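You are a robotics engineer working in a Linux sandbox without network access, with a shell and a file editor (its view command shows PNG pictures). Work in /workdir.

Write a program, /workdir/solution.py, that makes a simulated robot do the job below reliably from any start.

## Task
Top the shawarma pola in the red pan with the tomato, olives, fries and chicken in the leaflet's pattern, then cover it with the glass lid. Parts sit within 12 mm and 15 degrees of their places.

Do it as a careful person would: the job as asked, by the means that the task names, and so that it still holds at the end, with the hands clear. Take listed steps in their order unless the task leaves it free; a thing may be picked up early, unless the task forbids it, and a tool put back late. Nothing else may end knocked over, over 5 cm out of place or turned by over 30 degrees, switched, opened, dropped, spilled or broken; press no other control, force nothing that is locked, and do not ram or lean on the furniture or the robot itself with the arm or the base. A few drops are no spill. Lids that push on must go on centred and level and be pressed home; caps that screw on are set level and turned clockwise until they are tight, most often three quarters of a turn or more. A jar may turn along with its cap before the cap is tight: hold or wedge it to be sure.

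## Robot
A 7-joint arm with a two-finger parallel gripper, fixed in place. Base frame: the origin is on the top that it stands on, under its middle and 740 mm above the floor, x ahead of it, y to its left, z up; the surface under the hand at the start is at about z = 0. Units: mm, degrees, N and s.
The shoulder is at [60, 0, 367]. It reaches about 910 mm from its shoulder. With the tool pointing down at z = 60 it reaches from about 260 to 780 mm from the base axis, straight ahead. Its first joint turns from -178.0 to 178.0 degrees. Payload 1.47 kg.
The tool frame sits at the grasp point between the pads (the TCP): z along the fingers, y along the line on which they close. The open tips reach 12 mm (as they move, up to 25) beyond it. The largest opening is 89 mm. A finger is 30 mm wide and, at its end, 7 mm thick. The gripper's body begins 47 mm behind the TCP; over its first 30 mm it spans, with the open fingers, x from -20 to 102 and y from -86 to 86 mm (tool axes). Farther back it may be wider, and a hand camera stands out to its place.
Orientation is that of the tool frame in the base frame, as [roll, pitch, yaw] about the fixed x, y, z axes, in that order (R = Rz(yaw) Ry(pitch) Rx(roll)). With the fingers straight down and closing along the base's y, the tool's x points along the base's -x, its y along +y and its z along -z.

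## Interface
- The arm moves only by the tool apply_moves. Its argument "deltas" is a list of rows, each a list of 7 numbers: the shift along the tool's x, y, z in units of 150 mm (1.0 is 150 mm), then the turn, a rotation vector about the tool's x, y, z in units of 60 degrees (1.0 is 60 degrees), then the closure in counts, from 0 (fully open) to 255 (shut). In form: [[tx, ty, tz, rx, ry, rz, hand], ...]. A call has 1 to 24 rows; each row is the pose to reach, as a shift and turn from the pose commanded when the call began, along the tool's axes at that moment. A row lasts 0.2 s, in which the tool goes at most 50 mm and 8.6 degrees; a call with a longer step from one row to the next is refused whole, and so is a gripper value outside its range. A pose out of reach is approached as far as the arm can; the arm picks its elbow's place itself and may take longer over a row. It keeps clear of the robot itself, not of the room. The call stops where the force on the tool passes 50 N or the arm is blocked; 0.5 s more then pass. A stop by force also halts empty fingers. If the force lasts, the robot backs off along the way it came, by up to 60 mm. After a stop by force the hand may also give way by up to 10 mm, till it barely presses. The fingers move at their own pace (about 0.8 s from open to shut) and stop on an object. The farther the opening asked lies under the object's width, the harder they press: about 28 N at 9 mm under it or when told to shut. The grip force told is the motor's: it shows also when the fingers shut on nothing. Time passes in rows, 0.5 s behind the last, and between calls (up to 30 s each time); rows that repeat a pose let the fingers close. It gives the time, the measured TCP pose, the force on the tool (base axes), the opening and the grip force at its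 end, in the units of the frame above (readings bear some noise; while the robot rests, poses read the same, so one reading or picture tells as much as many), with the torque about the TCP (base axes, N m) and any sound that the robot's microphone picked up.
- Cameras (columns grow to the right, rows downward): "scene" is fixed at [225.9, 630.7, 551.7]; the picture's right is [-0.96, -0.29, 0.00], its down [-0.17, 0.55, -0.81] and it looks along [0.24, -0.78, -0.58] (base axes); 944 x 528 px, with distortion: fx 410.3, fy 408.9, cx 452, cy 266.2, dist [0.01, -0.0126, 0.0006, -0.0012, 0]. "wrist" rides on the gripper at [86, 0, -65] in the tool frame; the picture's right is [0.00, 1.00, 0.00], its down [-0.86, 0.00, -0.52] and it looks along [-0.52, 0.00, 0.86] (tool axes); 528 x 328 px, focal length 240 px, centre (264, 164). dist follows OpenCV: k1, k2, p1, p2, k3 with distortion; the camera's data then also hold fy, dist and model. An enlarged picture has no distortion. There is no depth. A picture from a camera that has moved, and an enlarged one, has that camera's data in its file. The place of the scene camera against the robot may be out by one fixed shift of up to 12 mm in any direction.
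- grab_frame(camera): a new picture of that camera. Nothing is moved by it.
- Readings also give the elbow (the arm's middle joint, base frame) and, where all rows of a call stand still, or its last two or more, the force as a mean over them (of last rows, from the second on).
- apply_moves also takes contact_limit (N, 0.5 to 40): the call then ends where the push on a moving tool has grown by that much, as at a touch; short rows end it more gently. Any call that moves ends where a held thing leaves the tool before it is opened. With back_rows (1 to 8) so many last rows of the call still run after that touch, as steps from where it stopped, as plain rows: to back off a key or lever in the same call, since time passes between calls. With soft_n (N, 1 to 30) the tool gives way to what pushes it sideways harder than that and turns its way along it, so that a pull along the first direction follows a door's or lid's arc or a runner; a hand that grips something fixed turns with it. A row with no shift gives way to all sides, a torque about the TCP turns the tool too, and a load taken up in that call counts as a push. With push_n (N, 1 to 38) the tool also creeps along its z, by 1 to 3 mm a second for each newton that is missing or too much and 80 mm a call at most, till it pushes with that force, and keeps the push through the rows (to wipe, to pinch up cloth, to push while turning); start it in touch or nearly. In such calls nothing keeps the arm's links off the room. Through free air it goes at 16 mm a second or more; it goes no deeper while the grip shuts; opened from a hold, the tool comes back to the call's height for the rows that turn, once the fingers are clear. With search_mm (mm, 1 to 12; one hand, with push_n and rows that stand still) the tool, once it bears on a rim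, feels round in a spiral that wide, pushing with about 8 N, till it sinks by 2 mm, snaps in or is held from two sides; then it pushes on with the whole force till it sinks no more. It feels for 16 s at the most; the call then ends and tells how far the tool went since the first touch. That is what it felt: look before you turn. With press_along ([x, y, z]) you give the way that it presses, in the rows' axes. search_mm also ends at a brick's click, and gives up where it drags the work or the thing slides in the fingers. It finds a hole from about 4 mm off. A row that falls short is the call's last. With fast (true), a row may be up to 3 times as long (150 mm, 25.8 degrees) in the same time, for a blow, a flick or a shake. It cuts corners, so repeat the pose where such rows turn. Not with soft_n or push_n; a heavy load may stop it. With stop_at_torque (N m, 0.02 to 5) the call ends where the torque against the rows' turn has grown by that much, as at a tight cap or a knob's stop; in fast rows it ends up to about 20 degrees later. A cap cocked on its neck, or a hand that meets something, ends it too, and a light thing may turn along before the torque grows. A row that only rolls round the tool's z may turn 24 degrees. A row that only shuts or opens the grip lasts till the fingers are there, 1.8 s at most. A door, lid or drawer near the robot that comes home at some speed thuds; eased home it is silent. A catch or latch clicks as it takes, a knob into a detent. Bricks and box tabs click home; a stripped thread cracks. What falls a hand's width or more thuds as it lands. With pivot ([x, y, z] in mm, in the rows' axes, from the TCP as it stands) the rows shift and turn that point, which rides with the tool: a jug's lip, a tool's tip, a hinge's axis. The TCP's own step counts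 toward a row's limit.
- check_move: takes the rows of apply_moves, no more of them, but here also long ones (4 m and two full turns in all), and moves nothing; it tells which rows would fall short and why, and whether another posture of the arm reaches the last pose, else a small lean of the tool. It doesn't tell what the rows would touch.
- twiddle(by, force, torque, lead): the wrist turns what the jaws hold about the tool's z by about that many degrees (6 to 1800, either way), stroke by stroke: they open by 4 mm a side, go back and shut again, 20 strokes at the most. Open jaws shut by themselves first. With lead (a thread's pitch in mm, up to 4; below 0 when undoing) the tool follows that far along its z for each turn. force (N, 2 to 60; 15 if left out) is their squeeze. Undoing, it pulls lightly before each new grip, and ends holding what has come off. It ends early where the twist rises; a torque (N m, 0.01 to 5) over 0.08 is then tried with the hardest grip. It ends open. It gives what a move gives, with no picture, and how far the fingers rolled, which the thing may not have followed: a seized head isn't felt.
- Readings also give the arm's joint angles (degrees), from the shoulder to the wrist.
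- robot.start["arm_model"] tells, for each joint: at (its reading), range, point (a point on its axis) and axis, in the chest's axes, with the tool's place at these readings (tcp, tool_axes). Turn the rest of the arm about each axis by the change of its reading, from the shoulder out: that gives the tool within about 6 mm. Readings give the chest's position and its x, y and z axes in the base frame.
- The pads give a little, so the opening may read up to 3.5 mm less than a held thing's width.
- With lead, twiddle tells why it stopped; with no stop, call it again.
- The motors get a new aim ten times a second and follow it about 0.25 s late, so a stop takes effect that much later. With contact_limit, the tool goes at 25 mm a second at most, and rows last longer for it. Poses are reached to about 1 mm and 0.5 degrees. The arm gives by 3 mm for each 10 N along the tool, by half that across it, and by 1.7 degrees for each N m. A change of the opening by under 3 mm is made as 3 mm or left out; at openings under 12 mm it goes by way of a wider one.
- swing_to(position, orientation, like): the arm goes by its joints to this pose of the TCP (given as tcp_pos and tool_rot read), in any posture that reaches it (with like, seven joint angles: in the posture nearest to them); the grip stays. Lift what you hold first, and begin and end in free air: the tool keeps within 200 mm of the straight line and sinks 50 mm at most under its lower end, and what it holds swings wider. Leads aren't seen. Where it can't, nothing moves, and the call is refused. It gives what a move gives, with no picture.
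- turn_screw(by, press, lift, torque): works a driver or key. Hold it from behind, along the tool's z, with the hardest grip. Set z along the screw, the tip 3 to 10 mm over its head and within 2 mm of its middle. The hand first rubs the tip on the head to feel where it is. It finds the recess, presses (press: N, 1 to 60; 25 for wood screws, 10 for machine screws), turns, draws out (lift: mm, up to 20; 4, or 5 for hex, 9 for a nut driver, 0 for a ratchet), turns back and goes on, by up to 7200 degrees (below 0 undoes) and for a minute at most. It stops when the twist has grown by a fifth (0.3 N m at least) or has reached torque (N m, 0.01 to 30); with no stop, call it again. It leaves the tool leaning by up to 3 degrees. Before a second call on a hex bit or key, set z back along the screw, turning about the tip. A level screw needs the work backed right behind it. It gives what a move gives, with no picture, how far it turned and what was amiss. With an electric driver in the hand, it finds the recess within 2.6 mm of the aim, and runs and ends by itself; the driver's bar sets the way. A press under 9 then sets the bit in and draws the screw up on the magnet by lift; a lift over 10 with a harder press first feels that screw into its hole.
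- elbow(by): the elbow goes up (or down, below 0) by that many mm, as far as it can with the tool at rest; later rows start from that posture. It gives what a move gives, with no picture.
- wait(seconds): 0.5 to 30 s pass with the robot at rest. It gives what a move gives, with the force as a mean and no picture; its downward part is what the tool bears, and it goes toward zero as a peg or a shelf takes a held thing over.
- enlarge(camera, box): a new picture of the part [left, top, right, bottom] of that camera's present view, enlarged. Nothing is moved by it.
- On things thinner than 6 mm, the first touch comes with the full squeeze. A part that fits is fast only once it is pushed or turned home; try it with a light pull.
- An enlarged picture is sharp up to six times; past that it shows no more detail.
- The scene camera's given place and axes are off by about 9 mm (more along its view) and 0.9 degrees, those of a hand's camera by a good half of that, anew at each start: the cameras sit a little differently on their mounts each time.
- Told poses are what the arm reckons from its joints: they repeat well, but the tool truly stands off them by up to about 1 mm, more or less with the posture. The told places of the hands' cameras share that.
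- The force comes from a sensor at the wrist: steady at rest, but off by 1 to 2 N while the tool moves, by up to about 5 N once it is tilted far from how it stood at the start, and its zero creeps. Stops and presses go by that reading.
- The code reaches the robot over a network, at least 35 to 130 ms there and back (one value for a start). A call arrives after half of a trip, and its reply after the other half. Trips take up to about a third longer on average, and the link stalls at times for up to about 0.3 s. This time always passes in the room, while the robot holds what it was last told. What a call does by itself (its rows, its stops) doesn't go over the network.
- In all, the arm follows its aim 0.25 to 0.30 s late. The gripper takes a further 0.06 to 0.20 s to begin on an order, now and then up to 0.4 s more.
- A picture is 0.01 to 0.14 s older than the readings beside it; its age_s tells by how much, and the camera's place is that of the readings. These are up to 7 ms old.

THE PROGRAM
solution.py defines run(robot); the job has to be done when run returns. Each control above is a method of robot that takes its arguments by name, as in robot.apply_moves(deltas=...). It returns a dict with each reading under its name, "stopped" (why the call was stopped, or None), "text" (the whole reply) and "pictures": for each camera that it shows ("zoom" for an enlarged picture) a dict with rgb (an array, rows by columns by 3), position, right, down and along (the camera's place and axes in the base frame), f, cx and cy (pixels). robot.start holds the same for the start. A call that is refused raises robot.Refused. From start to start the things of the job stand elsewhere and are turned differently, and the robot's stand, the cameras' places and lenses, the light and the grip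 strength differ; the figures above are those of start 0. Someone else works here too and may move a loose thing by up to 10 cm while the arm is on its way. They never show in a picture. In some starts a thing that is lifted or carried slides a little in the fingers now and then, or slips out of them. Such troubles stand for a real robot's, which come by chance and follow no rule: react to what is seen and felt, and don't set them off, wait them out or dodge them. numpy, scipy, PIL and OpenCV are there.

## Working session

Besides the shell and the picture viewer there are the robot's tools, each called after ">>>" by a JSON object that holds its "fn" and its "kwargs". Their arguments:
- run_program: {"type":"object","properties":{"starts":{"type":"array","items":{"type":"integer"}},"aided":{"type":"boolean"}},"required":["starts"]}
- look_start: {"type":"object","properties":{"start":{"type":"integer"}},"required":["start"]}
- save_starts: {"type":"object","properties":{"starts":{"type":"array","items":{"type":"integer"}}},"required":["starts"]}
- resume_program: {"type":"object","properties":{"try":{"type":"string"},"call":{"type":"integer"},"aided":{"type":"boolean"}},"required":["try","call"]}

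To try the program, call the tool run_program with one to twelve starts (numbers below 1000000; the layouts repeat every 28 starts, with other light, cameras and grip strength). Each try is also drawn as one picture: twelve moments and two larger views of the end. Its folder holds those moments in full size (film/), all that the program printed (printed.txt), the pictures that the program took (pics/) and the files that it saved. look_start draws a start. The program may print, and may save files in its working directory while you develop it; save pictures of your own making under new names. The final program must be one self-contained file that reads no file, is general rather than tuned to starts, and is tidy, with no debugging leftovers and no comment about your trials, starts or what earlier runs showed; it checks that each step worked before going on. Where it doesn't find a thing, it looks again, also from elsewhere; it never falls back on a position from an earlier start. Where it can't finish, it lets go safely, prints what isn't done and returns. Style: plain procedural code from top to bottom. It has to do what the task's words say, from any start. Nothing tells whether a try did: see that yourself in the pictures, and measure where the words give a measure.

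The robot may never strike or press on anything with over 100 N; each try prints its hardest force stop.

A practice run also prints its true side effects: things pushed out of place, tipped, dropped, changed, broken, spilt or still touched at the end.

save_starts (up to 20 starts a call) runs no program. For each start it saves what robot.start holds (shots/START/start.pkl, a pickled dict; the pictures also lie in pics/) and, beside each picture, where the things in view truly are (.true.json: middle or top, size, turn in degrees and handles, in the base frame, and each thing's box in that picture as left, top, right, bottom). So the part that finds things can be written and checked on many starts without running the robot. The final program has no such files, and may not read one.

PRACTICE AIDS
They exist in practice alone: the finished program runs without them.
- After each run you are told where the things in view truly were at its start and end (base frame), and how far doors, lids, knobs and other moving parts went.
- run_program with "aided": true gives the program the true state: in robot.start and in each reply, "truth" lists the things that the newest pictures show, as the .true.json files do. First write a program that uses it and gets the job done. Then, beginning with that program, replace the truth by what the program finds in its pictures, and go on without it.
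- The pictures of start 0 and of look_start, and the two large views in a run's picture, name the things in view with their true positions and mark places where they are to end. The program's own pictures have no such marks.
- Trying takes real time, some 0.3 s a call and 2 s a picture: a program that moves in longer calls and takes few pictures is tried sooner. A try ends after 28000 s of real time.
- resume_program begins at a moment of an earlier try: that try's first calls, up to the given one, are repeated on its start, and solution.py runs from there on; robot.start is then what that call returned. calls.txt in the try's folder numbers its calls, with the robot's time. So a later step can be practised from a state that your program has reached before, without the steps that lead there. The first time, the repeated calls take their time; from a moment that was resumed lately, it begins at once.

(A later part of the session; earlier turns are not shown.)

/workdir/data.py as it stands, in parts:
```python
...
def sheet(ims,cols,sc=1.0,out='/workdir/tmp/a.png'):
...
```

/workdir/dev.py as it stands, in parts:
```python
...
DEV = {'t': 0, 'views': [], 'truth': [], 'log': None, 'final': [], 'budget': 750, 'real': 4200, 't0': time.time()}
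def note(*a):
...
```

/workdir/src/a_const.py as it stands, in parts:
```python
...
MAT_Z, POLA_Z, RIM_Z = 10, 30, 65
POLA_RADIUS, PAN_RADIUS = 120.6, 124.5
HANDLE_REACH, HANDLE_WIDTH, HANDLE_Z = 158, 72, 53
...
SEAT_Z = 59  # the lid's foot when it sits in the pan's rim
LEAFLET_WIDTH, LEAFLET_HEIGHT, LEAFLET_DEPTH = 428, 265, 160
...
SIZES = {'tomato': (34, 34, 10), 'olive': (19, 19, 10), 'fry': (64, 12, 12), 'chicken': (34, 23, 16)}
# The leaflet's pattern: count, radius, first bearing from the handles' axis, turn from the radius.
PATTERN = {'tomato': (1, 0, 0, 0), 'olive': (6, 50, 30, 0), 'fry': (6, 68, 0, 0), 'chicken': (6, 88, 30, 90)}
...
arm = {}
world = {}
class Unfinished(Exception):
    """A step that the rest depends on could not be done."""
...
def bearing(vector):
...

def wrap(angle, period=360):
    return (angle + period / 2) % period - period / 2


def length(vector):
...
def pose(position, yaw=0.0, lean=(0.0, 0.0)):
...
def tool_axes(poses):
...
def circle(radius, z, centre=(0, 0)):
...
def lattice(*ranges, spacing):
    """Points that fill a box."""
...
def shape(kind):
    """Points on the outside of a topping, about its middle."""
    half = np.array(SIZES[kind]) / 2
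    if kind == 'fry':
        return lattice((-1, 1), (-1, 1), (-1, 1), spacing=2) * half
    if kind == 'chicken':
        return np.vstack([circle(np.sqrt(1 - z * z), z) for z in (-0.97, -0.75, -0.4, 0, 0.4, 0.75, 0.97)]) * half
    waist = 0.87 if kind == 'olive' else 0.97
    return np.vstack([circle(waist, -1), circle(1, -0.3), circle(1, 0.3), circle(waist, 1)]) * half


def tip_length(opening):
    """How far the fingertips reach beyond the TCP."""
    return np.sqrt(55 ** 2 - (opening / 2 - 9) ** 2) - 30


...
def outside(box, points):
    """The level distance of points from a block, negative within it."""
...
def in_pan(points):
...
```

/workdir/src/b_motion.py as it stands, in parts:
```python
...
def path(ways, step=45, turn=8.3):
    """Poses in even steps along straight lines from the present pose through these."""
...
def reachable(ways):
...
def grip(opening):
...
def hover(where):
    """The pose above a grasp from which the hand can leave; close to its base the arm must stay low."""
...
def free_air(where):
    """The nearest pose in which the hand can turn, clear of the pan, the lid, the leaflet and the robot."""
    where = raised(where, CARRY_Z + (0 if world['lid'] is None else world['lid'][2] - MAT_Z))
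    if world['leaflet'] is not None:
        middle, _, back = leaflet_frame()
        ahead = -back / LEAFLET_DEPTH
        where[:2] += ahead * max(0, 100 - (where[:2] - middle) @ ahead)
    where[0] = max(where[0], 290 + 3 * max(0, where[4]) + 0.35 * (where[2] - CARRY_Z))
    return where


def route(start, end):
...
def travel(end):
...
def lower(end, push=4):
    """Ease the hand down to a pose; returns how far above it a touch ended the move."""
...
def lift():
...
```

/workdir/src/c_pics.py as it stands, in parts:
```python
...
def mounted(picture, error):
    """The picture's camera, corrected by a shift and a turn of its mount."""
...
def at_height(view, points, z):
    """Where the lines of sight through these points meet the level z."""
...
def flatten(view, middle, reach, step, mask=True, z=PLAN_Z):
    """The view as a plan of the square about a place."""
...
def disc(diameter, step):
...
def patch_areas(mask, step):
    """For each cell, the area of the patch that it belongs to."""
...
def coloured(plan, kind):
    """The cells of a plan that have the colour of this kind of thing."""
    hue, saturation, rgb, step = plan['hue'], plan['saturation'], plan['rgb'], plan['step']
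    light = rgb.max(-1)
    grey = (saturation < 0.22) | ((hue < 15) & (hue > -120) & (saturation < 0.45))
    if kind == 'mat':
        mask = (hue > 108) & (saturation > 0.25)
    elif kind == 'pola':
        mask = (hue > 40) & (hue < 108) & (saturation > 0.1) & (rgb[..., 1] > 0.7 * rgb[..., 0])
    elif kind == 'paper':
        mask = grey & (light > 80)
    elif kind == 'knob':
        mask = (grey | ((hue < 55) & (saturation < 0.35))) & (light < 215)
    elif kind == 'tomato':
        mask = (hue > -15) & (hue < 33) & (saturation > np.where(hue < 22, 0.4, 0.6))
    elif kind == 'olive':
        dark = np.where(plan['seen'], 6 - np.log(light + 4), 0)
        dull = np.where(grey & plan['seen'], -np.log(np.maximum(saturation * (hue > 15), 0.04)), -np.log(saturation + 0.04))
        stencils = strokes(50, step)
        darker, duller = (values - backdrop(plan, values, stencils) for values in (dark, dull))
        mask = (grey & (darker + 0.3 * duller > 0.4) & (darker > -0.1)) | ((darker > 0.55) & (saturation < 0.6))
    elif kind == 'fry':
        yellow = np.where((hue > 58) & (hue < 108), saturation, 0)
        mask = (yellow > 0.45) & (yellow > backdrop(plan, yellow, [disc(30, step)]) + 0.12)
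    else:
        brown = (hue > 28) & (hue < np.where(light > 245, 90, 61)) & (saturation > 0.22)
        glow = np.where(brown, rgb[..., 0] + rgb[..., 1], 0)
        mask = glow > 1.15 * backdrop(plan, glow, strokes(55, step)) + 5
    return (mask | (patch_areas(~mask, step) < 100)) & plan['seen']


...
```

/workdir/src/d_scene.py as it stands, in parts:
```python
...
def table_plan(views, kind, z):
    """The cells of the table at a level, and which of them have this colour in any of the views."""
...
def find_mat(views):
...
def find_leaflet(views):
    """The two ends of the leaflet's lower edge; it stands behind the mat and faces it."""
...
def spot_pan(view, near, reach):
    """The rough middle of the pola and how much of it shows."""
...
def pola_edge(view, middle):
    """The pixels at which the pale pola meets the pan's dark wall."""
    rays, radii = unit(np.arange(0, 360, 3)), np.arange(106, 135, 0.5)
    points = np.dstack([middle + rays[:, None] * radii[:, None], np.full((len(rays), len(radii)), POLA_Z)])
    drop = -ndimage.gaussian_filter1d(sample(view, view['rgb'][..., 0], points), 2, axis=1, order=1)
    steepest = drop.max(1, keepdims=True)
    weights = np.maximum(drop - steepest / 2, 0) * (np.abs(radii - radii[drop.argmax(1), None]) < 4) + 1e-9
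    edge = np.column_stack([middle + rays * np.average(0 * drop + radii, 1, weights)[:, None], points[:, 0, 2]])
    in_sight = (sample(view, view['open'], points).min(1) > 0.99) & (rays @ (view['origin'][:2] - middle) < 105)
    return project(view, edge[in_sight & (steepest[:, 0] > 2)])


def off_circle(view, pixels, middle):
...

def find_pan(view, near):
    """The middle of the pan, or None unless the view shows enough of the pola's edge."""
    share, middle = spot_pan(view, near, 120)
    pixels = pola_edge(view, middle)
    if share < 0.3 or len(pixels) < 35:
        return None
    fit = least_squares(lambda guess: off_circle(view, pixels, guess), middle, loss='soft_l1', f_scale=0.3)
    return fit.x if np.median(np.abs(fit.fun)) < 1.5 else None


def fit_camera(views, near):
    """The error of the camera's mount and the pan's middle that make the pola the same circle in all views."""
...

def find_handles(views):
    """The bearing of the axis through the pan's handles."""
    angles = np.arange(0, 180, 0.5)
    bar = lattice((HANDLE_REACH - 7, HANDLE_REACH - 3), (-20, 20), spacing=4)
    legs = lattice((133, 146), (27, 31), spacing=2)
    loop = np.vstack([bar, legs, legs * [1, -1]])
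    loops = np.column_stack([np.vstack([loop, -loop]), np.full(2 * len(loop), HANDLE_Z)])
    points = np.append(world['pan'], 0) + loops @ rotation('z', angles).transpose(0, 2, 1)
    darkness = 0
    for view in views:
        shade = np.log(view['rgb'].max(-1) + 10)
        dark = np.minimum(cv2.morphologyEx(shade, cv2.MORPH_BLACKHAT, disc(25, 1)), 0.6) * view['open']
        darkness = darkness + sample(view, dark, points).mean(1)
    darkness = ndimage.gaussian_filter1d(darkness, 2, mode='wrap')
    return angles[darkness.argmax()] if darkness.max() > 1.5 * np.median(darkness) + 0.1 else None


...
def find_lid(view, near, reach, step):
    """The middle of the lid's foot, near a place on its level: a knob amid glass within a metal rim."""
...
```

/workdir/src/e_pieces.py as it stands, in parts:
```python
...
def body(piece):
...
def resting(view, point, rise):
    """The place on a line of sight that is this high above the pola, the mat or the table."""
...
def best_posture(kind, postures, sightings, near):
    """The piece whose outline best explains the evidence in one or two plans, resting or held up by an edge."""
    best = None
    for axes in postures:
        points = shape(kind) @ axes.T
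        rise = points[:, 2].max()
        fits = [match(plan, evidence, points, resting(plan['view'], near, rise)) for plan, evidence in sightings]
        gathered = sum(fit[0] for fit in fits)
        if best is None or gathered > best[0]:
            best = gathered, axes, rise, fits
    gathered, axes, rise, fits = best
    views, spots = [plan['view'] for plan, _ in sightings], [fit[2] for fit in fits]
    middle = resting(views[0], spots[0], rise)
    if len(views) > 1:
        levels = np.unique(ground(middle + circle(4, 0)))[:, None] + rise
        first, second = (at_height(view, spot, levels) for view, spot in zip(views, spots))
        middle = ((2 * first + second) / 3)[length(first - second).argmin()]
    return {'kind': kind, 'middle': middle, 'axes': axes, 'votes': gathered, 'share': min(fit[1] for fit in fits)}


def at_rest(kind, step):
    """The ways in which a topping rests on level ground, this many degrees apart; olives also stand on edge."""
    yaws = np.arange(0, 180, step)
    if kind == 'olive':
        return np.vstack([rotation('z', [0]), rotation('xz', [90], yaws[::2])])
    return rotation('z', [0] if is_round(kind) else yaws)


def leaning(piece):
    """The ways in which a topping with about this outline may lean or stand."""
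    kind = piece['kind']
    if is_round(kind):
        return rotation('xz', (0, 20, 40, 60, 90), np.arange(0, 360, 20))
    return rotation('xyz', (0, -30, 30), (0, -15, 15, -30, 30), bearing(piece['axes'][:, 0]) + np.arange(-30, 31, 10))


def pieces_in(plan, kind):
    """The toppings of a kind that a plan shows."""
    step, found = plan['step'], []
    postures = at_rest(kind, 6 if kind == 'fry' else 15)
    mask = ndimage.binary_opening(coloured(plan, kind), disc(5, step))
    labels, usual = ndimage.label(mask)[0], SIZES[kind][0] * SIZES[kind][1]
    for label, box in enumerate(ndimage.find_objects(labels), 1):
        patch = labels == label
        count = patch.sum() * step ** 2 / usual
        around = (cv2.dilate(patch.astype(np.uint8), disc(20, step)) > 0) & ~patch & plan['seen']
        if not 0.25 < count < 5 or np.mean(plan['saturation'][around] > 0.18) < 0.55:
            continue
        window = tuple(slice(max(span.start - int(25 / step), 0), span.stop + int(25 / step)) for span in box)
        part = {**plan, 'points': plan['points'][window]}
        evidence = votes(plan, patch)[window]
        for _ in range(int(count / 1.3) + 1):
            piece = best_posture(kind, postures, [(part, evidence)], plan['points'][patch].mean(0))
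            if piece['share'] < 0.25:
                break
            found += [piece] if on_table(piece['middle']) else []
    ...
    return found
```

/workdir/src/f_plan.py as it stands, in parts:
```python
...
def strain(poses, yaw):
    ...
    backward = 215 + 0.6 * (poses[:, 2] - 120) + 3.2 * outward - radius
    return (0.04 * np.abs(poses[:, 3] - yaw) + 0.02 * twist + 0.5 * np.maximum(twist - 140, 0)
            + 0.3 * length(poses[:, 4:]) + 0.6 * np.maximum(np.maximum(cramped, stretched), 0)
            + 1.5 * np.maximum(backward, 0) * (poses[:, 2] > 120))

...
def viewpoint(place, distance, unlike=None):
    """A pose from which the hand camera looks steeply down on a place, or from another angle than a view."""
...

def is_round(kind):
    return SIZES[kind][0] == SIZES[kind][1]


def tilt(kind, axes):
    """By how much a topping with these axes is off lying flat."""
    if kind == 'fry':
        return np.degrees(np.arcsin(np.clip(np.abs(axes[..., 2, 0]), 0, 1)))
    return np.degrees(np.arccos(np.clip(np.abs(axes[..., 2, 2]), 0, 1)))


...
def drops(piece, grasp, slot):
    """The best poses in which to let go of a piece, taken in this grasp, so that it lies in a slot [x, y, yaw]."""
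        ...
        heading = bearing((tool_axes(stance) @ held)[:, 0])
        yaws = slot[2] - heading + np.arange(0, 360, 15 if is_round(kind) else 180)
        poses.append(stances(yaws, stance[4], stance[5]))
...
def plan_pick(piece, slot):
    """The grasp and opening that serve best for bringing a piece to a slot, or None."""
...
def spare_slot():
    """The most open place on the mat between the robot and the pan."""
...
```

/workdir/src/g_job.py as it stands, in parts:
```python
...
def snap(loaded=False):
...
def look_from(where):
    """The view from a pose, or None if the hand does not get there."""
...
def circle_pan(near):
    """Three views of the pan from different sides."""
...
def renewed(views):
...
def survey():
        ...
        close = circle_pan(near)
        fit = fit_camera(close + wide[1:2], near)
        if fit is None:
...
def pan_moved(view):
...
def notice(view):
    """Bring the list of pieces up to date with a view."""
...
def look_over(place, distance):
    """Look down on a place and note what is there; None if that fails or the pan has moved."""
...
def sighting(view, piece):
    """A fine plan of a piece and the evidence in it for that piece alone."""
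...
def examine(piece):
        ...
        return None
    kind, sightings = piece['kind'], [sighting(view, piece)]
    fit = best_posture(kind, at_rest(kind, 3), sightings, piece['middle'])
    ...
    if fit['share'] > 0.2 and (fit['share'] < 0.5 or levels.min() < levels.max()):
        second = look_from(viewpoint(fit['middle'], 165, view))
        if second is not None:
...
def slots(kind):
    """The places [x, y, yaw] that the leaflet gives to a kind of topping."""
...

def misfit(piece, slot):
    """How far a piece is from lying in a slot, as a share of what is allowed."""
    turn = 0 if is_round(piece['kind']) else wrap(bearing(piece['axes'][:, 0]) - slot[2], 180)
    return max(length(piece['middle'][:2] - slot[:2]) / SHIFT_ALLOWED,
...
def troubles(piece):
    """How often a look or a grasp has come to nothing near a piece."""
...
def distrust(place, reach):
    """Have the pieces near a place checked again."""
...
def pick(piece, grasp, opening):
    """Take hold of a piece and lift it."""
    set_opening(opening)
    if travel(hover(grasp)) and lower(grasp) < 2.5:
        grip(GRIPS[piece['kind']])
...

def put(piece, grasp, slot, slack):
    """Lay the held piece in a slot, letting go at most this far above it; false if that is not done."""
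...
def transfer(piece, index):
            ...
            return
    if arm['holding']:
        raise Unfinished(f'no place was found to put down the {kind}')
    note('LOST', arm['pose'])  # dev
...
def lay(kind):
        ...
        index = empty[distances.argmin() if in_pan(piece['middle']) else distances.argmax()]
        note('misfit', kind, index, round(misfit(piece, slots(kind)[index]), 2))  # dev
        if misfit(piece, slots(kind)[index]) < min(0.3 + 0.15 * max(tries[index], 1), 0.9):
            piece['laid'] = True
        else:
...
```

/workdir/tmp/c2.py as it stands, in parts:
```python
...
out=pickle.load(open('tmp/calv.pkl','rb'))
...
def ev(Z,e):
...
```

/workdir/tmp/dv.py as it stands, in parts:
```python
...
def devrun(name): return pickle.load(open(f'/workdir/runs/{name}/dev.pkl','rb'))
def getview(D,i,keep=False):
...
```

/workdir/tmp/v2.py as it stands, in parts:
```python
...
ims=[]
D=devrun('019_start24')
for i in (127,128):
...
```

```bash
cd /workdir; rm -rf tmp/src_v2; cp -r src tmp/src_v2; cat > tmp/ed.py <<'EOF'
import sys
def rep(f,a,b,n=1):
    p='/workdir/src/'+f; s=open(p).read()
    assert s.count(a)==n,(f,a[:60],s.count(a)); open(p,'w').write(s.replace(a,b))
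def between(f,a,b,new):
    p='/workdir/src/'+f; s=open(p).read(); i=s.index(a); j=s.index(b,i); open(p,'w').write(s[:i]+new+s[j:])
EOF
cat > tmp/e1.py <<'EOF'
from ed import *
rep('a_const.py','POLA_RADIUS, PAN_RADIUS = 120.6, 124.5','POLA_RADIUS, PAN_RADIUS = 120, 124.5')
rep('a_const.py',"""# The leaflet's pattern""","""CHICKEN_OUTLINE = [(16.7, 2.9), (14.4, 8.3), (12.1, 10.1), (9.2, 10.9), (-4.3, 11.7), (-9.2, 11), (-14.9, 8.6),
                   (-16.5, 6), (-15.7, -2.8), (-14.3, -5.2), (-10.2, -8.5), (-6.2, -10.8), (-2, -11.6), (8.3, -9.8),
                   (12.2, -7), (16, 0)]
# The leaflet's pattern""")
rep('a_const.py',"""        return np.vstack([circle(np.sqrt(1 - z * z), z) for z in (-0.97, -0.75, -0.4, 0, 0.4, 0.75, 0.97)]) * half
""","""        return np.array([(*np.multiply(corner, np.sqrt(1 - z * z)), z * half[2])
                         for corner in CHICKEN_OUTLINE for z in (-0.97, -0.75, -0.4, 0, 0.4, 0.75, 0.97)])
""")
rep('a_const.py',"""def tip_length(""","""def is_round(kind):
    return SIZES[kind][0] == SIZES[kind][1]


def period(kind):
    \"\"\"The least turn after which a long topping looks the same.\"\"\"
    return 360 if kind == 'chicken' else 180


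def tip_length(""")
rep('f_plan.py',"""def is_round(kind):
    return SIZES[kind][0] == SIZES[kind][1]


""","")
rep('a_const.py',"""def wrap(angle, period=360):
    return (angle + period / 2) % period - period / 2""","""def wrap(angle, span=360):
    return (angle + span / 2) % span - span / 2""")
rep('b_motion.py','max(where[0], 290 + 3','max(where[0], 300 + 3')
# colours
rep('c_pics.py',"""        mask = (hue > 40) & (hue < 108) & (saturation > 0.1) & (rgb[..., 1] > 0.7 * rgb[..., 0])
""","""        mask = (hue > 40) & (hue < 108) & (saturation > 0.1) & (rgb[..., 1] > 0.7 * rgb[..., 0])
        mask &= light > 0.6 * np.median(np.append(light[mask & plan['seen']], 100))
""")
rep('c_pics.py',"""        mask = (grey | ((hue < 55) & (saturation < 0.35))) & (light < 215)
""","""        mask = (grey | ((hue < 55) & (saturation < 0.35))) & (light < 215)
        darker = cv2.morphologyEx(np.log(light + 4), cv2.MORPH_BLACKHAT, disc(60, step)) > 0.3
        mask &= darker | ~in_pan(at_height(plan['view'], plan['points'], POLA_Z))
""")
rep('c_pics.py',"""        mask = (hue > -15) & (hue < 33) & (saturation > np.where(hue < 22, 0.4, 0.6))
""","""        glare = (hue > -50) & (hue < 22) & (saturation > 0.12) & (light > 190)
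        mask = glare | ((hue > -15) & (hue < 33) & (saturation > np.where(hue < 22, 0.4, 0.6)))
        mask |= patch_areas(~mask, step) < 700
""")
rep('c_pics.py',"""        mask = (grey & (darker + 0.3 * duller > 0.4) & (darker > -0.1)) | ((darker > 0.55) & (saturation < 0.6))
""","""        mask = (grey & (darker + 0.3 * duller > 0.4) & (darker > -0.1)) | ((darker > 0.55) & (saturation < 0.6))
        mask &= ~coloured(plan, 'tomato')
""")
rep('d_scene.py',"edge[in_sight & (steepest[:, 0] > 2)]","edge[in_sight]")
between('d_scene.py','def find_pan(','def find_handles(','''def fit_pan(views, near, slack):
    """The error of the camera's mount and the pan's middle that make the pola the same circle in all views.

    The slack is how far the mount may be from what is known of it, in mm and in tenths of a degree.
    """
    def misfit(guess):
        rings = [off_circle(mounted(view['picture'], guess[:6]), pixels, guess[6:])
                 for view, pixels in zip(views, rims)]
        return np.concatenate(rings + [(guess[:6] - world['camera error']) * [1, 1, 1, 10, 10, 10] / slack])

    spots = [spot_pan(view, near, 120) for view in views]
    views = [view for view, (share, _) in zip(views, spots) if share > 0.3]
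    rims = [pola_edge(view, middle) for view, (_, middle) in zip(views, [spot for spot in spots if spot[0] > 0.3])]
    found = np.r_[world['camera error'], near]
    for _ in range(3):
        if sum(map(len, rims)) < 24 * slack + 20:
            return None
        fit = least_squares(misfit, found, loss='soft_l1', f_scale=0.3)
        found = fit.x
        rims = [pola_edge({**view, **mounted(view['picture'], found[:6])}, found[6:]) for view in views]
    return found if np.percentile(np.abs(fit.fun), 80) < 1.5 else None


''')
rep('e_pieces.py',"yaws = np.arange(0, 180, step)","yaws = np.arange(0, period(kind), step)")
rep('e_pieces.py',"at_rest(kind, 6 if kind == 'fry' else 15)","at_rest(kind, period(kind) / (30 if kind == 'fry' else 12))")
rep('f_plan.py',"15 if is_round(kind) else 180)","15 if is_round(kind) else period(kind))")
rep('f_plan.py',"""    return (0.04 * np.abs""","""    folded = 200 + 0.32 * np.clip(poses[:, 2], 60, 130) + 4.3 * outward - radius
    return (0.04 * np.abs""")
rep('f_plan.py',"+ 1.5 * np.maximum(backward, 0) * (poses[:, 2] > 120))","+ 1.5 * np.maximum(backward, 0) * (poses[:, 2] > 120) + 0.2 * np.maximum(folded, 0))")
rep('g_job.py',"fit = fit_camera(close + wide[1:2], near)","fit = fit_pan(close + wide[1:2], near, 5)")
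rep('g_job.py',"lower(grasp) < 2.5","lower(grasp) < 4.5")
EOF
cd tmp && python3 e1.py && cd .. && cat > tmp/c5.py <<'EOF'
from c2 import *
for s,b in ((2,0),(2,6),(2,12),(1,0),(13,0),(3,0),(5,0),(6,0),(24,0),(26,0)):
    D=devrun(f'019_start{s}'); getview(D,b+5); e0=world['camera error']; world['camera error']=np.zeros(6); wide=[getview(D,b+i,True) for i in range(3)]; close=[getview(D,b+i,True) for i in range(3,6)]
    near=max((spot_pan(v,world['mat']['middle'],350) for v in wide),key=lambda x:x[0])[1]; views=close+wide[1:2]; t=time.time()
    f=fit_pan(views,near,5); t=time.time()-t
    print(s,b,'near',near,[round(float(spot_pan(v,near,120)[0]),2) for v in views],f,None if f is None else ev(out[s]['Z'],f[:6]) if s in out else '',round(t,1))
    if f is None: continue
    world.update({'camera error':f[:6],'pan':f[6:]})
    wide,close=renewed(wide),renewed(close); world['mat']=find_mat(wide+close); L=find_leaflet(wide+close); print('    ',find_handles(close+wide[1:2]),None if L is None else L.ravel(),[len(pola_edge(v,f[6:])) for v in close+wide[1:2]], [t['centre'] for v in D['views'][:6] for t in v['truth'] if 'pola' in t['name']][:1])
EOF
python3 tmp/c5.py
```

```text
2 0 near [548.75 -95.68] [0.96, 0.93, 0.98, 0.97] [ -0.3    0.35   9.16   0.22   0.39   0.83 553.11 -95.46] [ 0.28 -1.11  0.42  0.26] 0.1
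     89.5 None [94, 88, 113, 120] []
2 6 near [549.65 -97.79] [0.94, 0.95, 0.98, 0.86] [  2.68   0.99   9.03   0.33  -0.05   0.39 553.11 -95.72] [0.01 0.36 0.42 0.26] 0.1
     89.5 [ 270.4  -323.83  699.44 -320.08] [90, 91, 120, 67] []
2 12 near [549.15 -95.25] [0.95, 0.94, 0.98, 0.98] [  2.8   -0.51   8.95   0.03  -0.09   0.12 552.99 -95.29] [0.64 0.13 0.42 0.26] 0.1
     90.0 [ 267.91 -324.61  701.94 -320.82] [91, 89, 120, 108] []
1 0 near [564.75 -49.  ] [0.85, 0.86, 0.89, 0.94] [ -2.64   3.42  -1.4   -0.39  -0.34  -0.68 554.6  -44.59] [0.72 0.13 1.04 0.76] 0.1
     90.0 [ 308.18 -288.23  737.28 -299.46] [91, 86, 120, 114] []
13 0 near [557.47 -38.8 ] [0.92, 0.9, 0.94, 0.96] [ -0.87   1.76   2.37   0.29   0.4   -0.32 557.3  -41.4 ] [ 0.72 -0.34  0.43  0.48] 0.1
     89.5 [ 318.96 -312.93  743.06 -245.76] [95, 88, 120, 120] []
3 0 near [549.75 -44.5 ] [0.96, 0.91, 0.96, 0.97] [ -1.31  -2.02   5.33   0.28   0.11  -0.22 553.26 -44.64] [0.55 0.14 0.45 0.31] 0.1
     90.5 [ 284.11 -253.33  713.01 -294.63] [94, 90, 120, 120] []
5 0 near [558.   -45.75] [0.92, 0.94, 0.95, 0.96] [ -4.87   3.19   5.57  -0.39   0.4   -0.12 552.28 -43.88] [-0.11  0.3   0.    0.  ] 0.1
     90.5 [ 327.41 -273.7   758.9  -251.09] [91, 87, 120, 111] []
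6 0 near [552.5 -47. ] [0.93, 0.92, 0.95, 0.97] [  1.05   2.2    8.34  -0.23  -0.26  -0.26 552.25 -45.38] [-0.41  0.91  0.64  0.3 ] 0.1
     90.5 [ 310.59 -276.72  744.58 -280.51] [91, 88, 120, 120] []
24 0 near [560.01 -43.29] [0.86, 0.84, 0.89, 0.88] [  2.47  -2.19  -6.01  -0.32   0.14   0.46 558.7  -45.31] [0.47 0.54 0.62 0.54] 0.1
     90.5 [ 369.74 -284.18  806.21 -253.66] [98, 91, 120, 120] []
26 0 near [550.1 -41.5] [0.89, 0.86, 0.91, 0.92] [  1.67  -0.52  -1.76   0.09   0.05   0.11 551.51 -44.37] [-0.49  0.81  0.71  1.21] 0.1
     90.5 [ 339.84 -293.13  771.16 -262.97] [96, 89, 120, 120] []
```

```bash
cd /workdir; cat > tmp/c6.py <<'EOF'
from dv import *
D=devrun('019_start2'); b=0; getview(D,b+5); world['camera error']=np.array([-.3,.35,9.16,.22,.39,.83]); V=[getview(D,b+i,True) for i in range(6)]
world['mat']=find_mat(V); print(world['mat'])
cells,paper=table_plan(V,'paper',0)
from_mat = cells - world['mat']['middle']
p2=paper& (outside(world['mat'], cells) > 5) & (from_mat[..., 1] < 0) & (np.abs(from_mat[..., 0]) < 430)
p3=patch_areas(ndimage.binary_opening(ndimage.binary_fill_holes(p2), np.ones((9, 9))), 2.5) > 6000
ims=[(str(i),flatten(v,(560,-100),560,2.5,z=0)['rgb'].astype(np.uint8)) for i,v in enumerate(V[:4])]+[('p',np.dstack([paper,p2,p3]).astype(np.uint8)*255)]
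sheet(ims,3,1)
EOF
python3 tmp/c6.py
```

```text
{'middle': array([550.1, -94.8]), 'yaw': 89.78540802001953, 'half': array([172.7, 431.5]), 'top': 10, 'rounding': 0}
```

View /workdir/tmp/a.png

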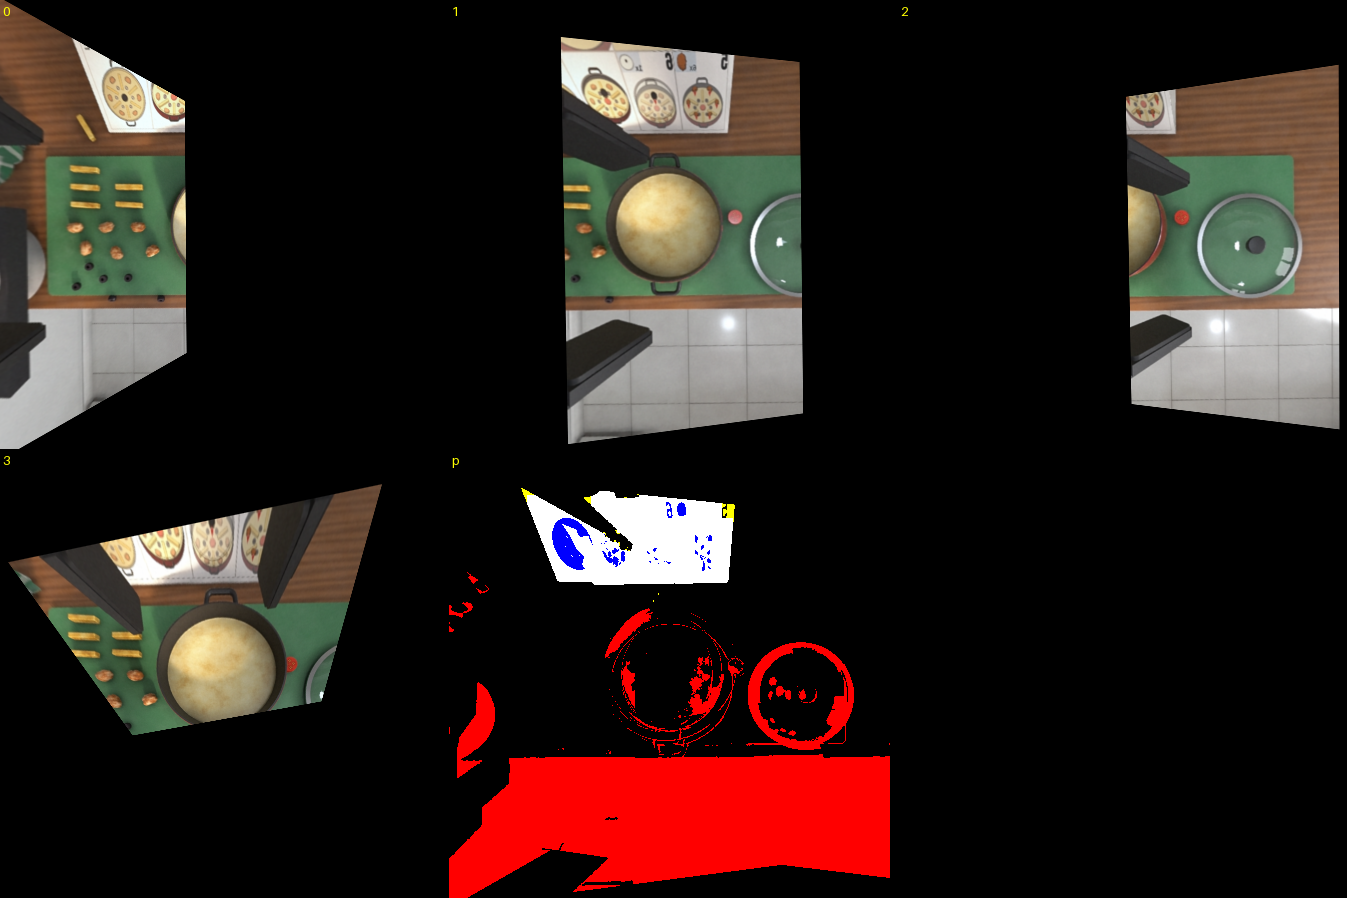

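```bash
cd /workdir; cat > tmp/e2.py <<'EOF'
from ed import *
between('d_scene.py',"    fronts = [cells[cells @ normal","def spot_pan(","""    depths = (cells @ normals.T).max(0) - cells @ normals.T
    best = np.maximum(25 - depths, 0).sum(0).argmax()
    normal, along = normals[best], normals[best][::-1] * [1, -1]
    ends = cells[depths[:, best] < 18] @ along
    if abs(np.ptp(ends) - LEAFLET_WIDTH) > 30:
        return None
    return np.outer([ends.min(), ends.max()], along) + normal * ((cells @ normal).max() + 2)


""")
between('d_scene.py',"    spots = [spot_pan(view, near, 120)","    found = np.r_","""    spots = [(view, *spot_pan(view, near, 120)) for view in views]
    views = [view for view, share, _ in spots if share > 0.3]
    rims = [pola_edge(view, middle) for view, share, middle in spots if share > 0.3]
""")
between('g_job.py','def pan_moved(','def notice(','''def pan_moved(view):
    if length(view['origin'][:2] - world['pan']) > 200:
        return False
    pixels = pola_edge(view, world['pan'])
    note('pan check', len(pixels), np.median(np.abs(off_circle(view, pixels, world['pan']))) if len(pixels) else None)  # dev
    return len(pixels) >= 20 and np.median(np.abs(off_circle(view, pixels, world['pan']))) > 2.8


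def refind_pan():
    """Measure the pan anew and forget what was known about the pieces in it."""
    world['pieces'] = [piece for piece in world['pieces'] if not in_pan(piece['middle'])]
    for _ in range(4):
        views = circle_pan(world['pan'])
        fit = fit_pan(views, world['pan'], 0.5)
        if fit is None:
            continue
        moved, world['pan'] = length(fit[6:] - world['pan']), fit[6:]
        handles = find_handles(views)
        note('REFIND PAN', fit, handles)  # dev
        if handles is not None and moved < 30:
            world['handles'] += wrap(handles - world['handles'], 180)
            for view in views:
                notice(view)
            return
    raise Unfinished('the pan was moved and not found again')


''')
EOF
cd tmp && python3 e2.py && cd .. && python3 tmp/c5.py | grep '^   '; python3 tmp/v1.py; grep -h "pan check" runs/019*/log.txt | awk '{n=$5; m=$6; if(n>=20){ b=int(m*2)/2; h[b]++}} END{for(k in h) print k,h[k]}' | sort -n | tr '\n' ';'
```

```text
     89.5 [ 270.27 -317.11  697.81 -324.58] [94, 88, 113, 120] []
     89.5 [ 270.  -323.   697.5 -323. ] [90, 91, 120, 67] []
     90.0 [ 267.5 -323.   700.  -323. ] [91, 89, 120, 108] []
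     90.0 [ 307.87 -288.22  737.97 -299.48] [91, 86, 120, 114] []
     89.5 [ 316.95 -313.25  742.37 -245.87] [95, 88, 120, 120] []
     90.5 [ 284.11 -253.33  714.21 -294.75] [94, 90, 120, 120] []
     90.5 [ 329.01 -273.62  759.01 -251.08] [91, 87, 120, 111] []
     90.5 [ 312.59 -276.74  745.17 -280.51] [91, 88, 120, 120] []
     90.5 [ 368.72 -284.26  806.36 -253.65] [98, 91, 120, 120] []
     90.5 [ 336.16 -293.39  771.31 -262.96] [96, 89, 120, 120] []
019_start5 7 hue -20.0 sat 0.19 [251.3 204.  208.7] [('tomato', array([731.8, 127.6,  15. ]), np.float32(0.71))]
019_start5 8 hue -17.0 sat 0.2 [242.1 194.3 199. ] [('tomato', array([731.8, 127.6,  15. ]), np.float32(0.69))]
019_start5 17 hue 9.0 sat 0.71 [183.4  86.5  74. ] [('tomato', array([731.9, 128.2,  15. ]), np.float32(0.59))]
019_start5 19 hue -10.0 sat 0.28 [240.4 178.5 180.6] [('tomato', array([731.8, 128.8,  15. ]), np.float32(0.69))]
019_start6 1 hue 0.0 sat 0.18 [240.2 203.5 203.5] [('tomato', array([723.2, 138.7,   5. ]), np.float32(0.28))]
019_start6 2 hue 27.0 sat 0.18 [45.2 38.1 35.9] []
019_start2 19 hue 5.0 sat 0.79 [161.5  73.5  67.7] [('tomato', array([ 710. , -117.9,   15. ]), np.float32(0.78))]
019_start2 14 hue 13.0 sat 0.96 [158.3  60.2  46.8] [('tomato', array([ 711. , -115.8,   15. ]), np.float32(0.84))]
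0 94;0.5 155;1 60;1.5 31;2 8;2.5 5;3 3;
```

```bash
cd /workdir; for r in runs/019*; do echo $r; grep -B4 -A1 "two views" $r/log.txt | grep -v "pan check\|zoom$\|^--" | sed 's/  */ /g' | cut -c1-170; done
```

```text
runs/019_start1
 30.4 c21 examine tomato [736.3 110.9 15. ] 0.0 tilt 0.0 share 0.92
 35.0 c24 view 9 [681.3 106.6 108.1 30. 7.9 -13.1] 
 35.0 c25 two views [736.6 111.7 15. ] 0.0 tilt 0.0 [0. 0. 1.] share 0.91
 35.0 c25 misfit tomato 0 20.01
 118.9 c101 examine olive [266. 114.8 15. ] 0.0 tilt 0.0 share 0.82
 124.7 c104 view 31 [266. 82.5 118.2 89.8 -0.1 -10.3] 
 124.7 c105 two views [265.5 115.6 15. ] -5.0 tilt 0.0 [0. 0. 1.] share 0.8
 124.7 c105 truth err [ 1.5 -0.4 0. ] yaw -60.0 err 55.0 tilt 0
 288.8 c242 examine fry [ 360.3 -207.8 16. ] 27.0 tilt 0.0 share 0.83
 293.7 c245 view 66 [ 390.8 -161.8 108.7 -150. 7.5 -13.2] 
 293.7 c246 two views [ 359.1 -207.8 16. ] 27.0 tilt 0.0 [0. 0. 1.] share 0.81
 293.7 c246 truth err [ 2.1 -0.8 0. ] yaw -152.0 err -1.0 tilt 0
runs/019_start13
 92.5 c77 examine olive [293.8 118. 15. ] 0.0 tilt 0.0 share 0.8
 97.0 c80 view 25 [294.2 86.4 117.9 89.7 -0.2 -10. ] 
 97.0 c81 two views [293.7 118.7 15.7] -5.0 tilt 5.0 [ 0.1 -0. 1. ] share 0.81
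 97.0 c81 truth err [1.7 0.7 0.7] yaw 170.0 err 5.0 tilt 0
 271.7 c229 examine fry [ 285.7 -210.9 16. ] 93.0 tilt 0.0 share 0.85
 278.4 c232 view 68 [ 317. -164.4 108.3 -150. 7.5 -12.9] 
 278.4 c233 two views [ 284.5 -210.3 6. ] 93.0 tilt 0.0 [0. 0. 1.] share 0.82
 278.4 c233 truth err [ 0.5 -0.3 -10. ] yaw -86.0 err -1.0 tilt 0
 540.7 c441 examine chicken [223.4 137.5 7.8] 102.0 tilt 0.0 share 0.84
 547.6 c445 view 118 [224. 105.3 110. 90.2 -0.3 -9.8] 
 547.6 c446 two views [223.5 137.7 9.3] 99.0 tilt 19.73 [0.1 0.3 0.9] share 0.88
 547.6 c446 truth err [ 1.5 0.7 -5.7] yaw 100.0 err -1.0 tilt 30
runs/019_start2
 176.3 c141 examine olive [403.4 83.5 5. ] 0.0 tilt 0.0 share 0.86
 181.3 c144 view 48 [403.5 29. 107.5 120. 13.1 7.5] 
 181.3 c145 two views [402.6 84.6 9.3] -65.1 tilt 44.39 [-0.6 -0.3 0.7] share 0.82
 181.3 c145 truth err [ 1.6 0.6 -0.7] yaw -51.0 err -14.1 tilt 37
 254.7 c200 examine olive [283. 84.3 5. ] 0.0 tilt 0.0 share 0.87
 260.4 c203 view 63 [283.7 117.2 107.8 -90.3 -0. 10.2] 
 260.4 c204 two views [282.9 82.9 9.2] 164.8 tilt 41.42 [-0. 0.7 0.7] share 0.83
 260.4 c204 truth err [ 1.9 -0.1 -0.8] yaw -167.0 err -28.2 tilt 43
runs/019_start24
 239.5 c193 examine fry [ 294.6 -216.5 16. ] 123.0 tilt 0.0 share 0.8
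 244.9 c196 view 53 [ 239.5 -212.1 108.9 -30.1 7.6 12.8] 
 244.9 c197 two views [ 297.1 -220.3 17.6] 121.4 tilt 21.88 [ 0.2 -0.3 0.9] share 0.74
 244.9 c197 truth err [ 1.1 -0.3 1.6] yaw -60.0 err 1.4 tilt 19
 323.8 c256 examine fry [ 223. -191.8 16. ] 141.0 tilt 0.0 share 0.87
 329.3 c259 view 70 [ 239.4 -164.4 118.7 -120.1 5.1 8.5] 
 329.3 c260 two views [ 222.1 -191.9 16. ] 141.0 tilt 0.0 [0. 0. 1.] share 0.83
 329.3 c260 truth err [ 1.1 -0.9 0. ] yaw 142.0 err -1.0 tilt 0
 548.9 c432 examine chicken [340.5 133.4 7.8] 9.0 tilt 0.0 share 0.82
 552.9 c435 view 115 [314.3 85.2 108.5 90.1 15.1 0.4] 
 552.9 c436 two views [342.8 133.7 9.5] 6.5 tilt 21.77 [0.3 0.2 0.9] share 0.71
 552.9 c436 truth err [ 2.8 -0.3 -3.5] yaw -173.0 err -0.5 tilt 33
runs/019_start26
 277.4 c215 examine fry [ 304.3 -217. 16. ] 105.0 tilt 0.0 share 0.92
 282.7 c218 view 60 [ 259. -248. 108.6 59.9 12.9 -7.3] 
 282.7 c219 two views [ 305.1 -217.2 18.6] 105.4 tilt 3.51 [-0.1 -0.1 1. ] share 0.62
 282.7 c219 truth err [0.1 0.8 3.6] yaw 102.0 err 3.4 tilt 17
runs/019_start3
 32.6 c21 examine tomato [762.3 122.4 15. ] 0.0 tilt 0.0 share 0.93
 38.2 c24 view 9 [737.7 72.6 108.4 90.2 15.1 0.3] 
 38.2 c25 two views [761.8 123.6 6.6] 5.0 tilt 5.84 [-0.1 -0.1 1. ] share 0.9
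 38.2 c25 misfit tomato 0 22.35
 168.4 c127 examine olive [219.3 133.3 5. ] 0.0 tilt 0.0 share 0.87
 174.1 c130 view 38 [202.8 105.1 108. 60.1 -4.6 -8.6] 
 174.1 c131 two views [219.9 133.4 8.8] -49.8 tilt 34.41 [-0.4 -0.3 0.8] share 0.85
 174.1 c131 truth err [ 0.9 0.4 -1.2] yaw 175.0 err -44.8 tilt 40
 593.9 c426 examine chicken [292.4 121.1 17.8] 165.0 tilt 0.0 share 0.88
 593.9 c427 short row 3 (row 3: joint 7 at its end (1 is at the shoulder); short by 2.0 mm and 3.0 degrees; another posture of t
 600.1 c430 view 112 [323.7 75.3 110.4 150.2 7.3 13.1] 
 600.1 c431 two views [292. 121.4 18.3] 162.9 tilt 11.18 [0.2 0.1 1. ] share 0.8
 600.1 c431 truth err [2. 1.4 0.3] yaw 169.0 err -6.1 tilt 0
runs/019_start5
 323.0 c310 examine olive [322.3 134.2 9.5] 0.0 tilt 90.0 share 0.78
 328.6 c313 view 106 [350.3 117.4 112.8 150.1 8.8 -4.7] 
 328.6 c314 two views [321.7 134.1 9.6] 0.0 tilt 85.0 [ 0. -1. 0.1] share 0.79
 328.6 c314 truth err [-0.3 0.1 0.6] yaw 0.0 err 0.0 tilt 90
 413.8 c371 examine olive [215.1 119.7 15. ] 0.0 tilt 0.0 share 0.84
 418.0 c374 view 121 [190.9 223.6 108. -60.2 1.9 -33.5] 
 418.0 c375 two views [215.5 119.8 19.1] 180.0 tilt 40.0 [0. 0.6 0.8] share 0.79
 418.0 c375 truth err [-0.5 -0.2 4.1] yaw 168.0 err 12.0 tilt 0
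runs/019_start6
 53.7 c45 examine tomato [722.4 134.9 5. ] 0.0 tilt 0.0 share 0.93
 58.4 c48 view 17 [682.6 143.6 108.1 30.3 -1.3 -17.8] 
 58.4 c49 two views [722.6 134.9 13.3] 164.2 tilt 33.72 [0.1 0.5 0.8] share 0.94
 58.4 c49 misfit tomato 0 20.68
 213.2 c173 examine olive [224.8 122.5 15. ] 0.0 tilt 0.0 share 0.79
 216.6 c176 view 51 [199.7 226.3 107.6 -59.8 2.1 -33.5] 
 216.6 c177 two views [224.8 122.4 15. ] -5.0 tilt 0.0 [0. 0. 1.] share 0.77
 216.6 c177 truth err [-303.2 211.4 -20. ] yaw -1.0 err -4.0 tilt 0
```

```bash
cd /workdir; tail -qn1 runs/019*/log.txt; cat > tmp/e3.py <<'EOF'
from ed import *
rep('a_const.py',"return lattice((-1, 1), (-1, 1), (-1, 1), spacing=2) * half","return lattice((-8, 8), (-0.5, 0.5), (-0.5, 0.5), spacing=1) * half / [8, 0.5, 0.5]")
between('e_pieces.py',"        if best is None or gathered > best[0]:","    return {'kind'","""        if best is None or gathered > best[0]:
            best = gathered, axes, points, fits
    gathered, axes, points, fits = best
    views, spots = [plan['view'] for plan, _ in sightings], [fit[2] for fit in fits]
    middle = resting(views[0], spots[0], points[:, 2].max())
    if len(views) > 1 and not in_pan(middle):
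        on_mat = outside(world['mat'], middle + points) < np.arange(-3, 4)[:, None]
        levels = (MAT_Z * on_mat - points[:, 2]).max(1, keepdims=True)
        first, second = (at_height(view, spot, levels) for view, spot in zip(views, spots))
        middle = ((2 * first + second) / 3)[length(first - second).argmin()]
""")
rep('f_plan.py',"np.arange(0, 360, 15 if is_round(kind) else period(kind))","np.arange(0, 360, period(kind) if in_pan(slot) and not is_round(kind) else 15)")
between('g_job.py',"    kind, sightings = piece['kind'], [sighting(view, piece)]","        second = look_from","""    kind = piece['kind']
    for _ in range(2):
        sightings = [sighting(view, piece)]
        fit = best_posture(kind, at_rest(kind, 3), sightings, piece['middle'])
        note('examine', kind, fit['middle'], round(bearing(fit['axes'][:, 0]), 1), 'tilt', tilt(kind, fit['axes']), 'share', round(fit['share'], 2))  # dev
        if fit['share'] > 0.25 or not troubles(piece):
            break
        view = look_from(viewpoint(piece['middle'], 165, view))
        if view is None:
            return None
    over_edge = outside(world['mat'], body(fit)).min() < 3 and outside(world['mat'], fit['middle']) > -5
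    if fit['share'] > 0.25 and (fit['share'] < 0.5 or over_edge):
""")
rep('g_job.py','''def misfit(piece, slot):
    """How far a piece is from lying in a slot, as a share of what is allowed."""
    turn = 0 if is_round(piece['kind']) else wrap(bearing(piece['axes'][:, 0]) - slot[2], 180)''','''def misfit(piece, slot, span):
    """How far a piece is from lying in a slot, as a share of what is allowed; turns count within the span."""
    turn = 0 if is_round(piece['kind']) else wrap(bearing(piece['axes'][:, 0]) - slot[2], span)''')
between('g_job.py',"        note('misfit'","            piece['laid'] = True","""        error = misfit(piece, slots(kind)[index], period(kind) if tries[index] < 3 else 180)
        note('misfit', kind, index, round(error, 2))  # dev
        if error < min(0.3 + 0.15 * max(tries[index], 1), 0.9):
""")
between('g_job.py',"def put(piece","    if arm['holding']:\n        raise Unf",'''def bring(piece, grasp, slot):
    """Carry the held piece over a slot; returns the pose in which to let go, or None."""
    options = (drop for _, drop in drops(piece, grasp, slot)) if arm['holding'] else ()
    drop = next((drop for drop in options if reachable(route(arm['pose'], hover(drop)) + [drop])), None)
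    return drop if drop is not None and travel(hover(drop)) and arm['holding'] else None


def put(piece, grasp, drop, slack):
    """Lower the held piece and let go of it at most this far above the pose; false if that is not done."""
    short = lower(drop)
    note('lowered', round(short, 1), arm['width'], DEV['grip'])  # dev
    if not arm['holding'] or short > slack:
        note('BLOCKED')  # dev
        distrust(drop, 45)
        lift()
        return False
    grip(SIZES[piece['kind']][1] + 7)
    lift()
    turn = tool_axes(drop) @ tool_axes(grasp).T
    world['pieces'].append({**piece, 'middle': drop[:3] + turn @ (piece['middle'] - grasp[:3]),
                            'axes': turn @ piece['axes']})
    return True


def transfer(piece, index):
    """Bring a piece to a slot of the pattern or, failing that, to an open place on the mat."""
    kind = piece['kind']
    plan = plan_pick(piece, slots(kind)[index]) or plan_pick(piece, spare_slot())
    if plan is None:
        note('NO PLAN')  # dev
        world['missed'].append(pose(piece['middle']))
        return
    grasp, opening = plan
    if not pick(piece, grasp, opening):
        return
    drop = bring(piece, grasp, slots(kind)[index])
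    if drop is not None and pan_moved(snap(loaded=True)):
        refind_pan()
        drop = bring(piece, grasp, slots(kind)[index])
    if drop is not None and put(piece, grasp, drop, 5):
        return
    for _ in range(2):
        drop = bring(piece, grasp, spare_slot())
        if drop is not None and put(piece, grasp, drop, 25):
            look_over(slots(kind)[index], 200)
            return
''')
EOF
cd tmp && python3 e3.py && cd .. && python3 - <<'EOF'
import sys; sys.path.insert(0,'/workdir/tmp')
from dv import *
print(shape('fry').shape, shape('fry').max(0), shape('chicken').shape)
D=devrun('019_start24')
for i in (127,128):
    v=getview(D,i); print(find_lid(v,np.array([560,-45,SEAT_Z]),150,1),find_lid(v,np.array([560,-45,SEAT_Z]),60,.7), world['pan'])
EOF
cat tmp/ld.py; grep -h "lid \|held knob\|seated" runs/019*/log.txt | sed 's/  */ /g' | cut -c1-150 | head -60
```

```text
 732.7 c637 real 4061.72 cpu 73.3
 613.6 c498 real 3355.98 cpu 50.67
 751.1 c565 real 3338.88 cpu 102.17
 635.6 c517 real 3543.07 cpu 55.84
 707.9 c566 real 3951.5 cpu 68.08
 674.4 c487 real 3556.22 cpu 52.24
 750.4 c626 real 3181.35 cpu 62.19
 617.9 c484 real 3316.46 cpu 49.76
(68, 3) [32.  6.  6.] (112, 3)
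[560. -45.  59.] [560. -45.  59.] [558.7 -45.4]
[561. -45.  59.] [560.7 -45.   59. ] [558.7 -45.4]
from dv import *
for n,ii in (('017_start19',(368,369,370,371)),('017_start4',(393,394,395,396))):
    D=devrun(n)
    for k,i in enumerate(ii):
        v=getview(D,i); T=[t['centre'] for t in D['views'][i]['truth'] if 'lid' in t['name']]
        if k<2: print(i,find_lid(v,world['lid']+[40,30,0],150,1),find_lid(v,world['lid'],60,.7),T)
        elif k==2: print(i,spot_knob(v,np.append(world['pan'],59+25+60),15),world['pan'],T)
        else: print(i,find_lid(v,np.append(world['pan'],59),150,1),find_lid(v,np.append(world['pan'],59),60,.7),T)
 678.9 c591 lid [845.8 -65. 10. ] [845.1 -65.7 10. ]
 678.9 c591 lid levels 8 0.36 10 0.99 [845.8 -65. 70. ] [845.1 -65.7 70. ]
 678.9 c591 lid at [845.5 -65.2 10. ] [290.8 -20.9]
 686.2 c595 lid gripped [835.9 -64.4 75.1 -4.7 39.9 -3.3] 37.4 27.4
 692.4 c598 held knob 0.66 [555.8 -42.6 144. ] [554.8 -43.6 59. ]
 697.2 c600 seated [543.9 -44.4 124.5 -4.7 40.2 -3.3] [-0.2 0.1 0.4 0. 0.3 0. ] 37.4
 705.9 c608 lid [555.8 -45.6 59. ] None
 709.1 c611 lid None None
 711.1 c614 lid None None
 712.8 c617 lid None None
 715.1 c620 lid None None
 719.8 c626 lid [629.8 34.7 10. ] None
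 722.9 c629 lid None None
 729.3 c635 lid [554.8 -45.3 59. ] [555.5 -43.9 59. ]
 729.3 c635 lid levels 59 1.57 59 1.57 [554.8 -45.3 119. ] [555.5 -43.9 119. ]
 729.3 c635 lid at [555. -44.9 59. ] [ 0.2 -0.5]
 579.8 c477 lid [879.5 -5.5 10. ] [878.1 -5.5 10. ]
 579.8 c477 lid levels 8 0.58 10 1.4 [879.5 -5.5 70. ] [878.1 -5.5 70. ]
 579.8 c477 lid at [879. -5.5 10. ] [321.9 36.2]
 585.9 c481 lid gripped [869.3 -5.4 75.1 -0.4 40. -0.3] 37.2 23.0
 592.5 c484 held knob 0.68 [556.4 -40.8 144. ] [556.9 -41.3 59. ]
 597.2 c486 seated [547.8 -42.4 123.7 -0.4 40. -0.3] [-0.1 -0.2 -0.4 -0. -0. -0. ] 37.2
 609.4 c496 lid [556.9 -41.3 59. ] [557.6 -41.3 59. ]
 609.4 c496 lid levels 60 0.14 59 0.7 [556.9 -41.3 119. ] [557.6 -41.3 119. ]
 609.4 c496 lid at [557.1 -41.3 59. ] [0. 0.5]
 591.4 c471 lid [907.8 0.8 10. ] [909.2 0.8 10. ]
 591.4 c471 lid levels 12 0.21 10 1.4 [907.8 0.8 70. ] [909.2 0.8 70. ]
 591.4 c471 lid at [908.2 0.8 10. ] [349.6 46.1]
 596.4 c475 lid gripped [898.5 0.8 75.1 0.1 40. 0. ] 37.5 27.9
 603.3 c478 held knob 0.67 [558. -45.9 144. ] [559. -45.4 59. ]
 607.9 c480 seated [549.8 -45.3 123.9 0.1 39.9 -0.1] [-0.2 -0.4 -0.2 0.1 -0.1 -0.1] 37.5
 614.4 c488 lid [560. -45.4 59. ] None
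 620.3 c493 lid None None
 621.6 c496 lid None None
 624.0 c499 lid None None
 625.4 c502 lid None None
 626.8 c505 lid None None
 628.7 c508 lid None None
 633.3 c514 lid [560.7 -45.4 59. ] None
 633.3 c514 lid at None None
 675.3 c547 lid [874.2 -60.8 10. ] [872.1 -60.1 10. ]
 675.3 c547 lid levels 8 1.89 10 2.21 [874.2 -60.8 70. ] [872.1 -60.1 70. ]
 675.3 c547 lid at [873.5 -60.6 10. ] [320.7 -15. ]
 683.4 c551 lid gripped [863.8 -59.8 75.1 -4.3 39.9 -3. ] 37.6 27.6
 690.1 c554 held knob 0.67 [553.9 -47.6 144. ] [553.4 -45.6 59. ]
 694.6 c556 seated [543.1 -43.1 125.2 -4.5 40.1 -3.3] [ 0.4 -0.2 1.1 -0.3 0.2 -0.3] 37.6
 703.6 c564 lid [554.4 -44.6 59. ] [552.3 -43.2 59. ]
 703.6 c564 lid levels 56 1.63 59 2.52 [554.4 -44.6 119. ] [552.3 -43.2 119. ]
 703.6 c564 lid at [553.7 -44.2 59. ] [0.8 1.4]
 637.8 c466 lid [893.5 -67. 10. ] [894.2 -66.3 10. ]
 637.8 c466 lid levels 11 0.7 10 0.99 [893.5 -67. 70. ] [894.2 -66.3 70. ]
 637.8 c466 lid at [893.7 -66.8 10. ] [340.6 -22. ]
 643.5 c470 lid gripped [884.1 -66. 75.1 -4.6 39.9 -3.2] 37.8 27.7
 650.6 c473 held knob 0.68 [551.9 -43.5 144. ] [552.9 -44. 59. ]
 655.7 c475 seated [544.6 -45.4 123.6 -4.6 39.9 -3.4] [ 0.2 -0.9 -0.5 0. -0. -0.2] 37.8
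 670.0 c485 lid [553.9 -45. 59. ] [553.9 -45.7 59. ]
 670.0 c485 lid levels 59 0.7 59 0.7 [553.9 -45. 119. ] [553.9 -45.7 119. ]
 670.0 c485 lid at [553.9 -45.2 59. ] [ 0.8 -0.4]
 590.8 c465 lid [886.2 -41. 10. ] [887.7 -42.4 10. ]
 590.8 c465 lid levels 13 0.67 10 1.98 [886.2 -41. 70. ] [887.7 -42.4 70. ]
```

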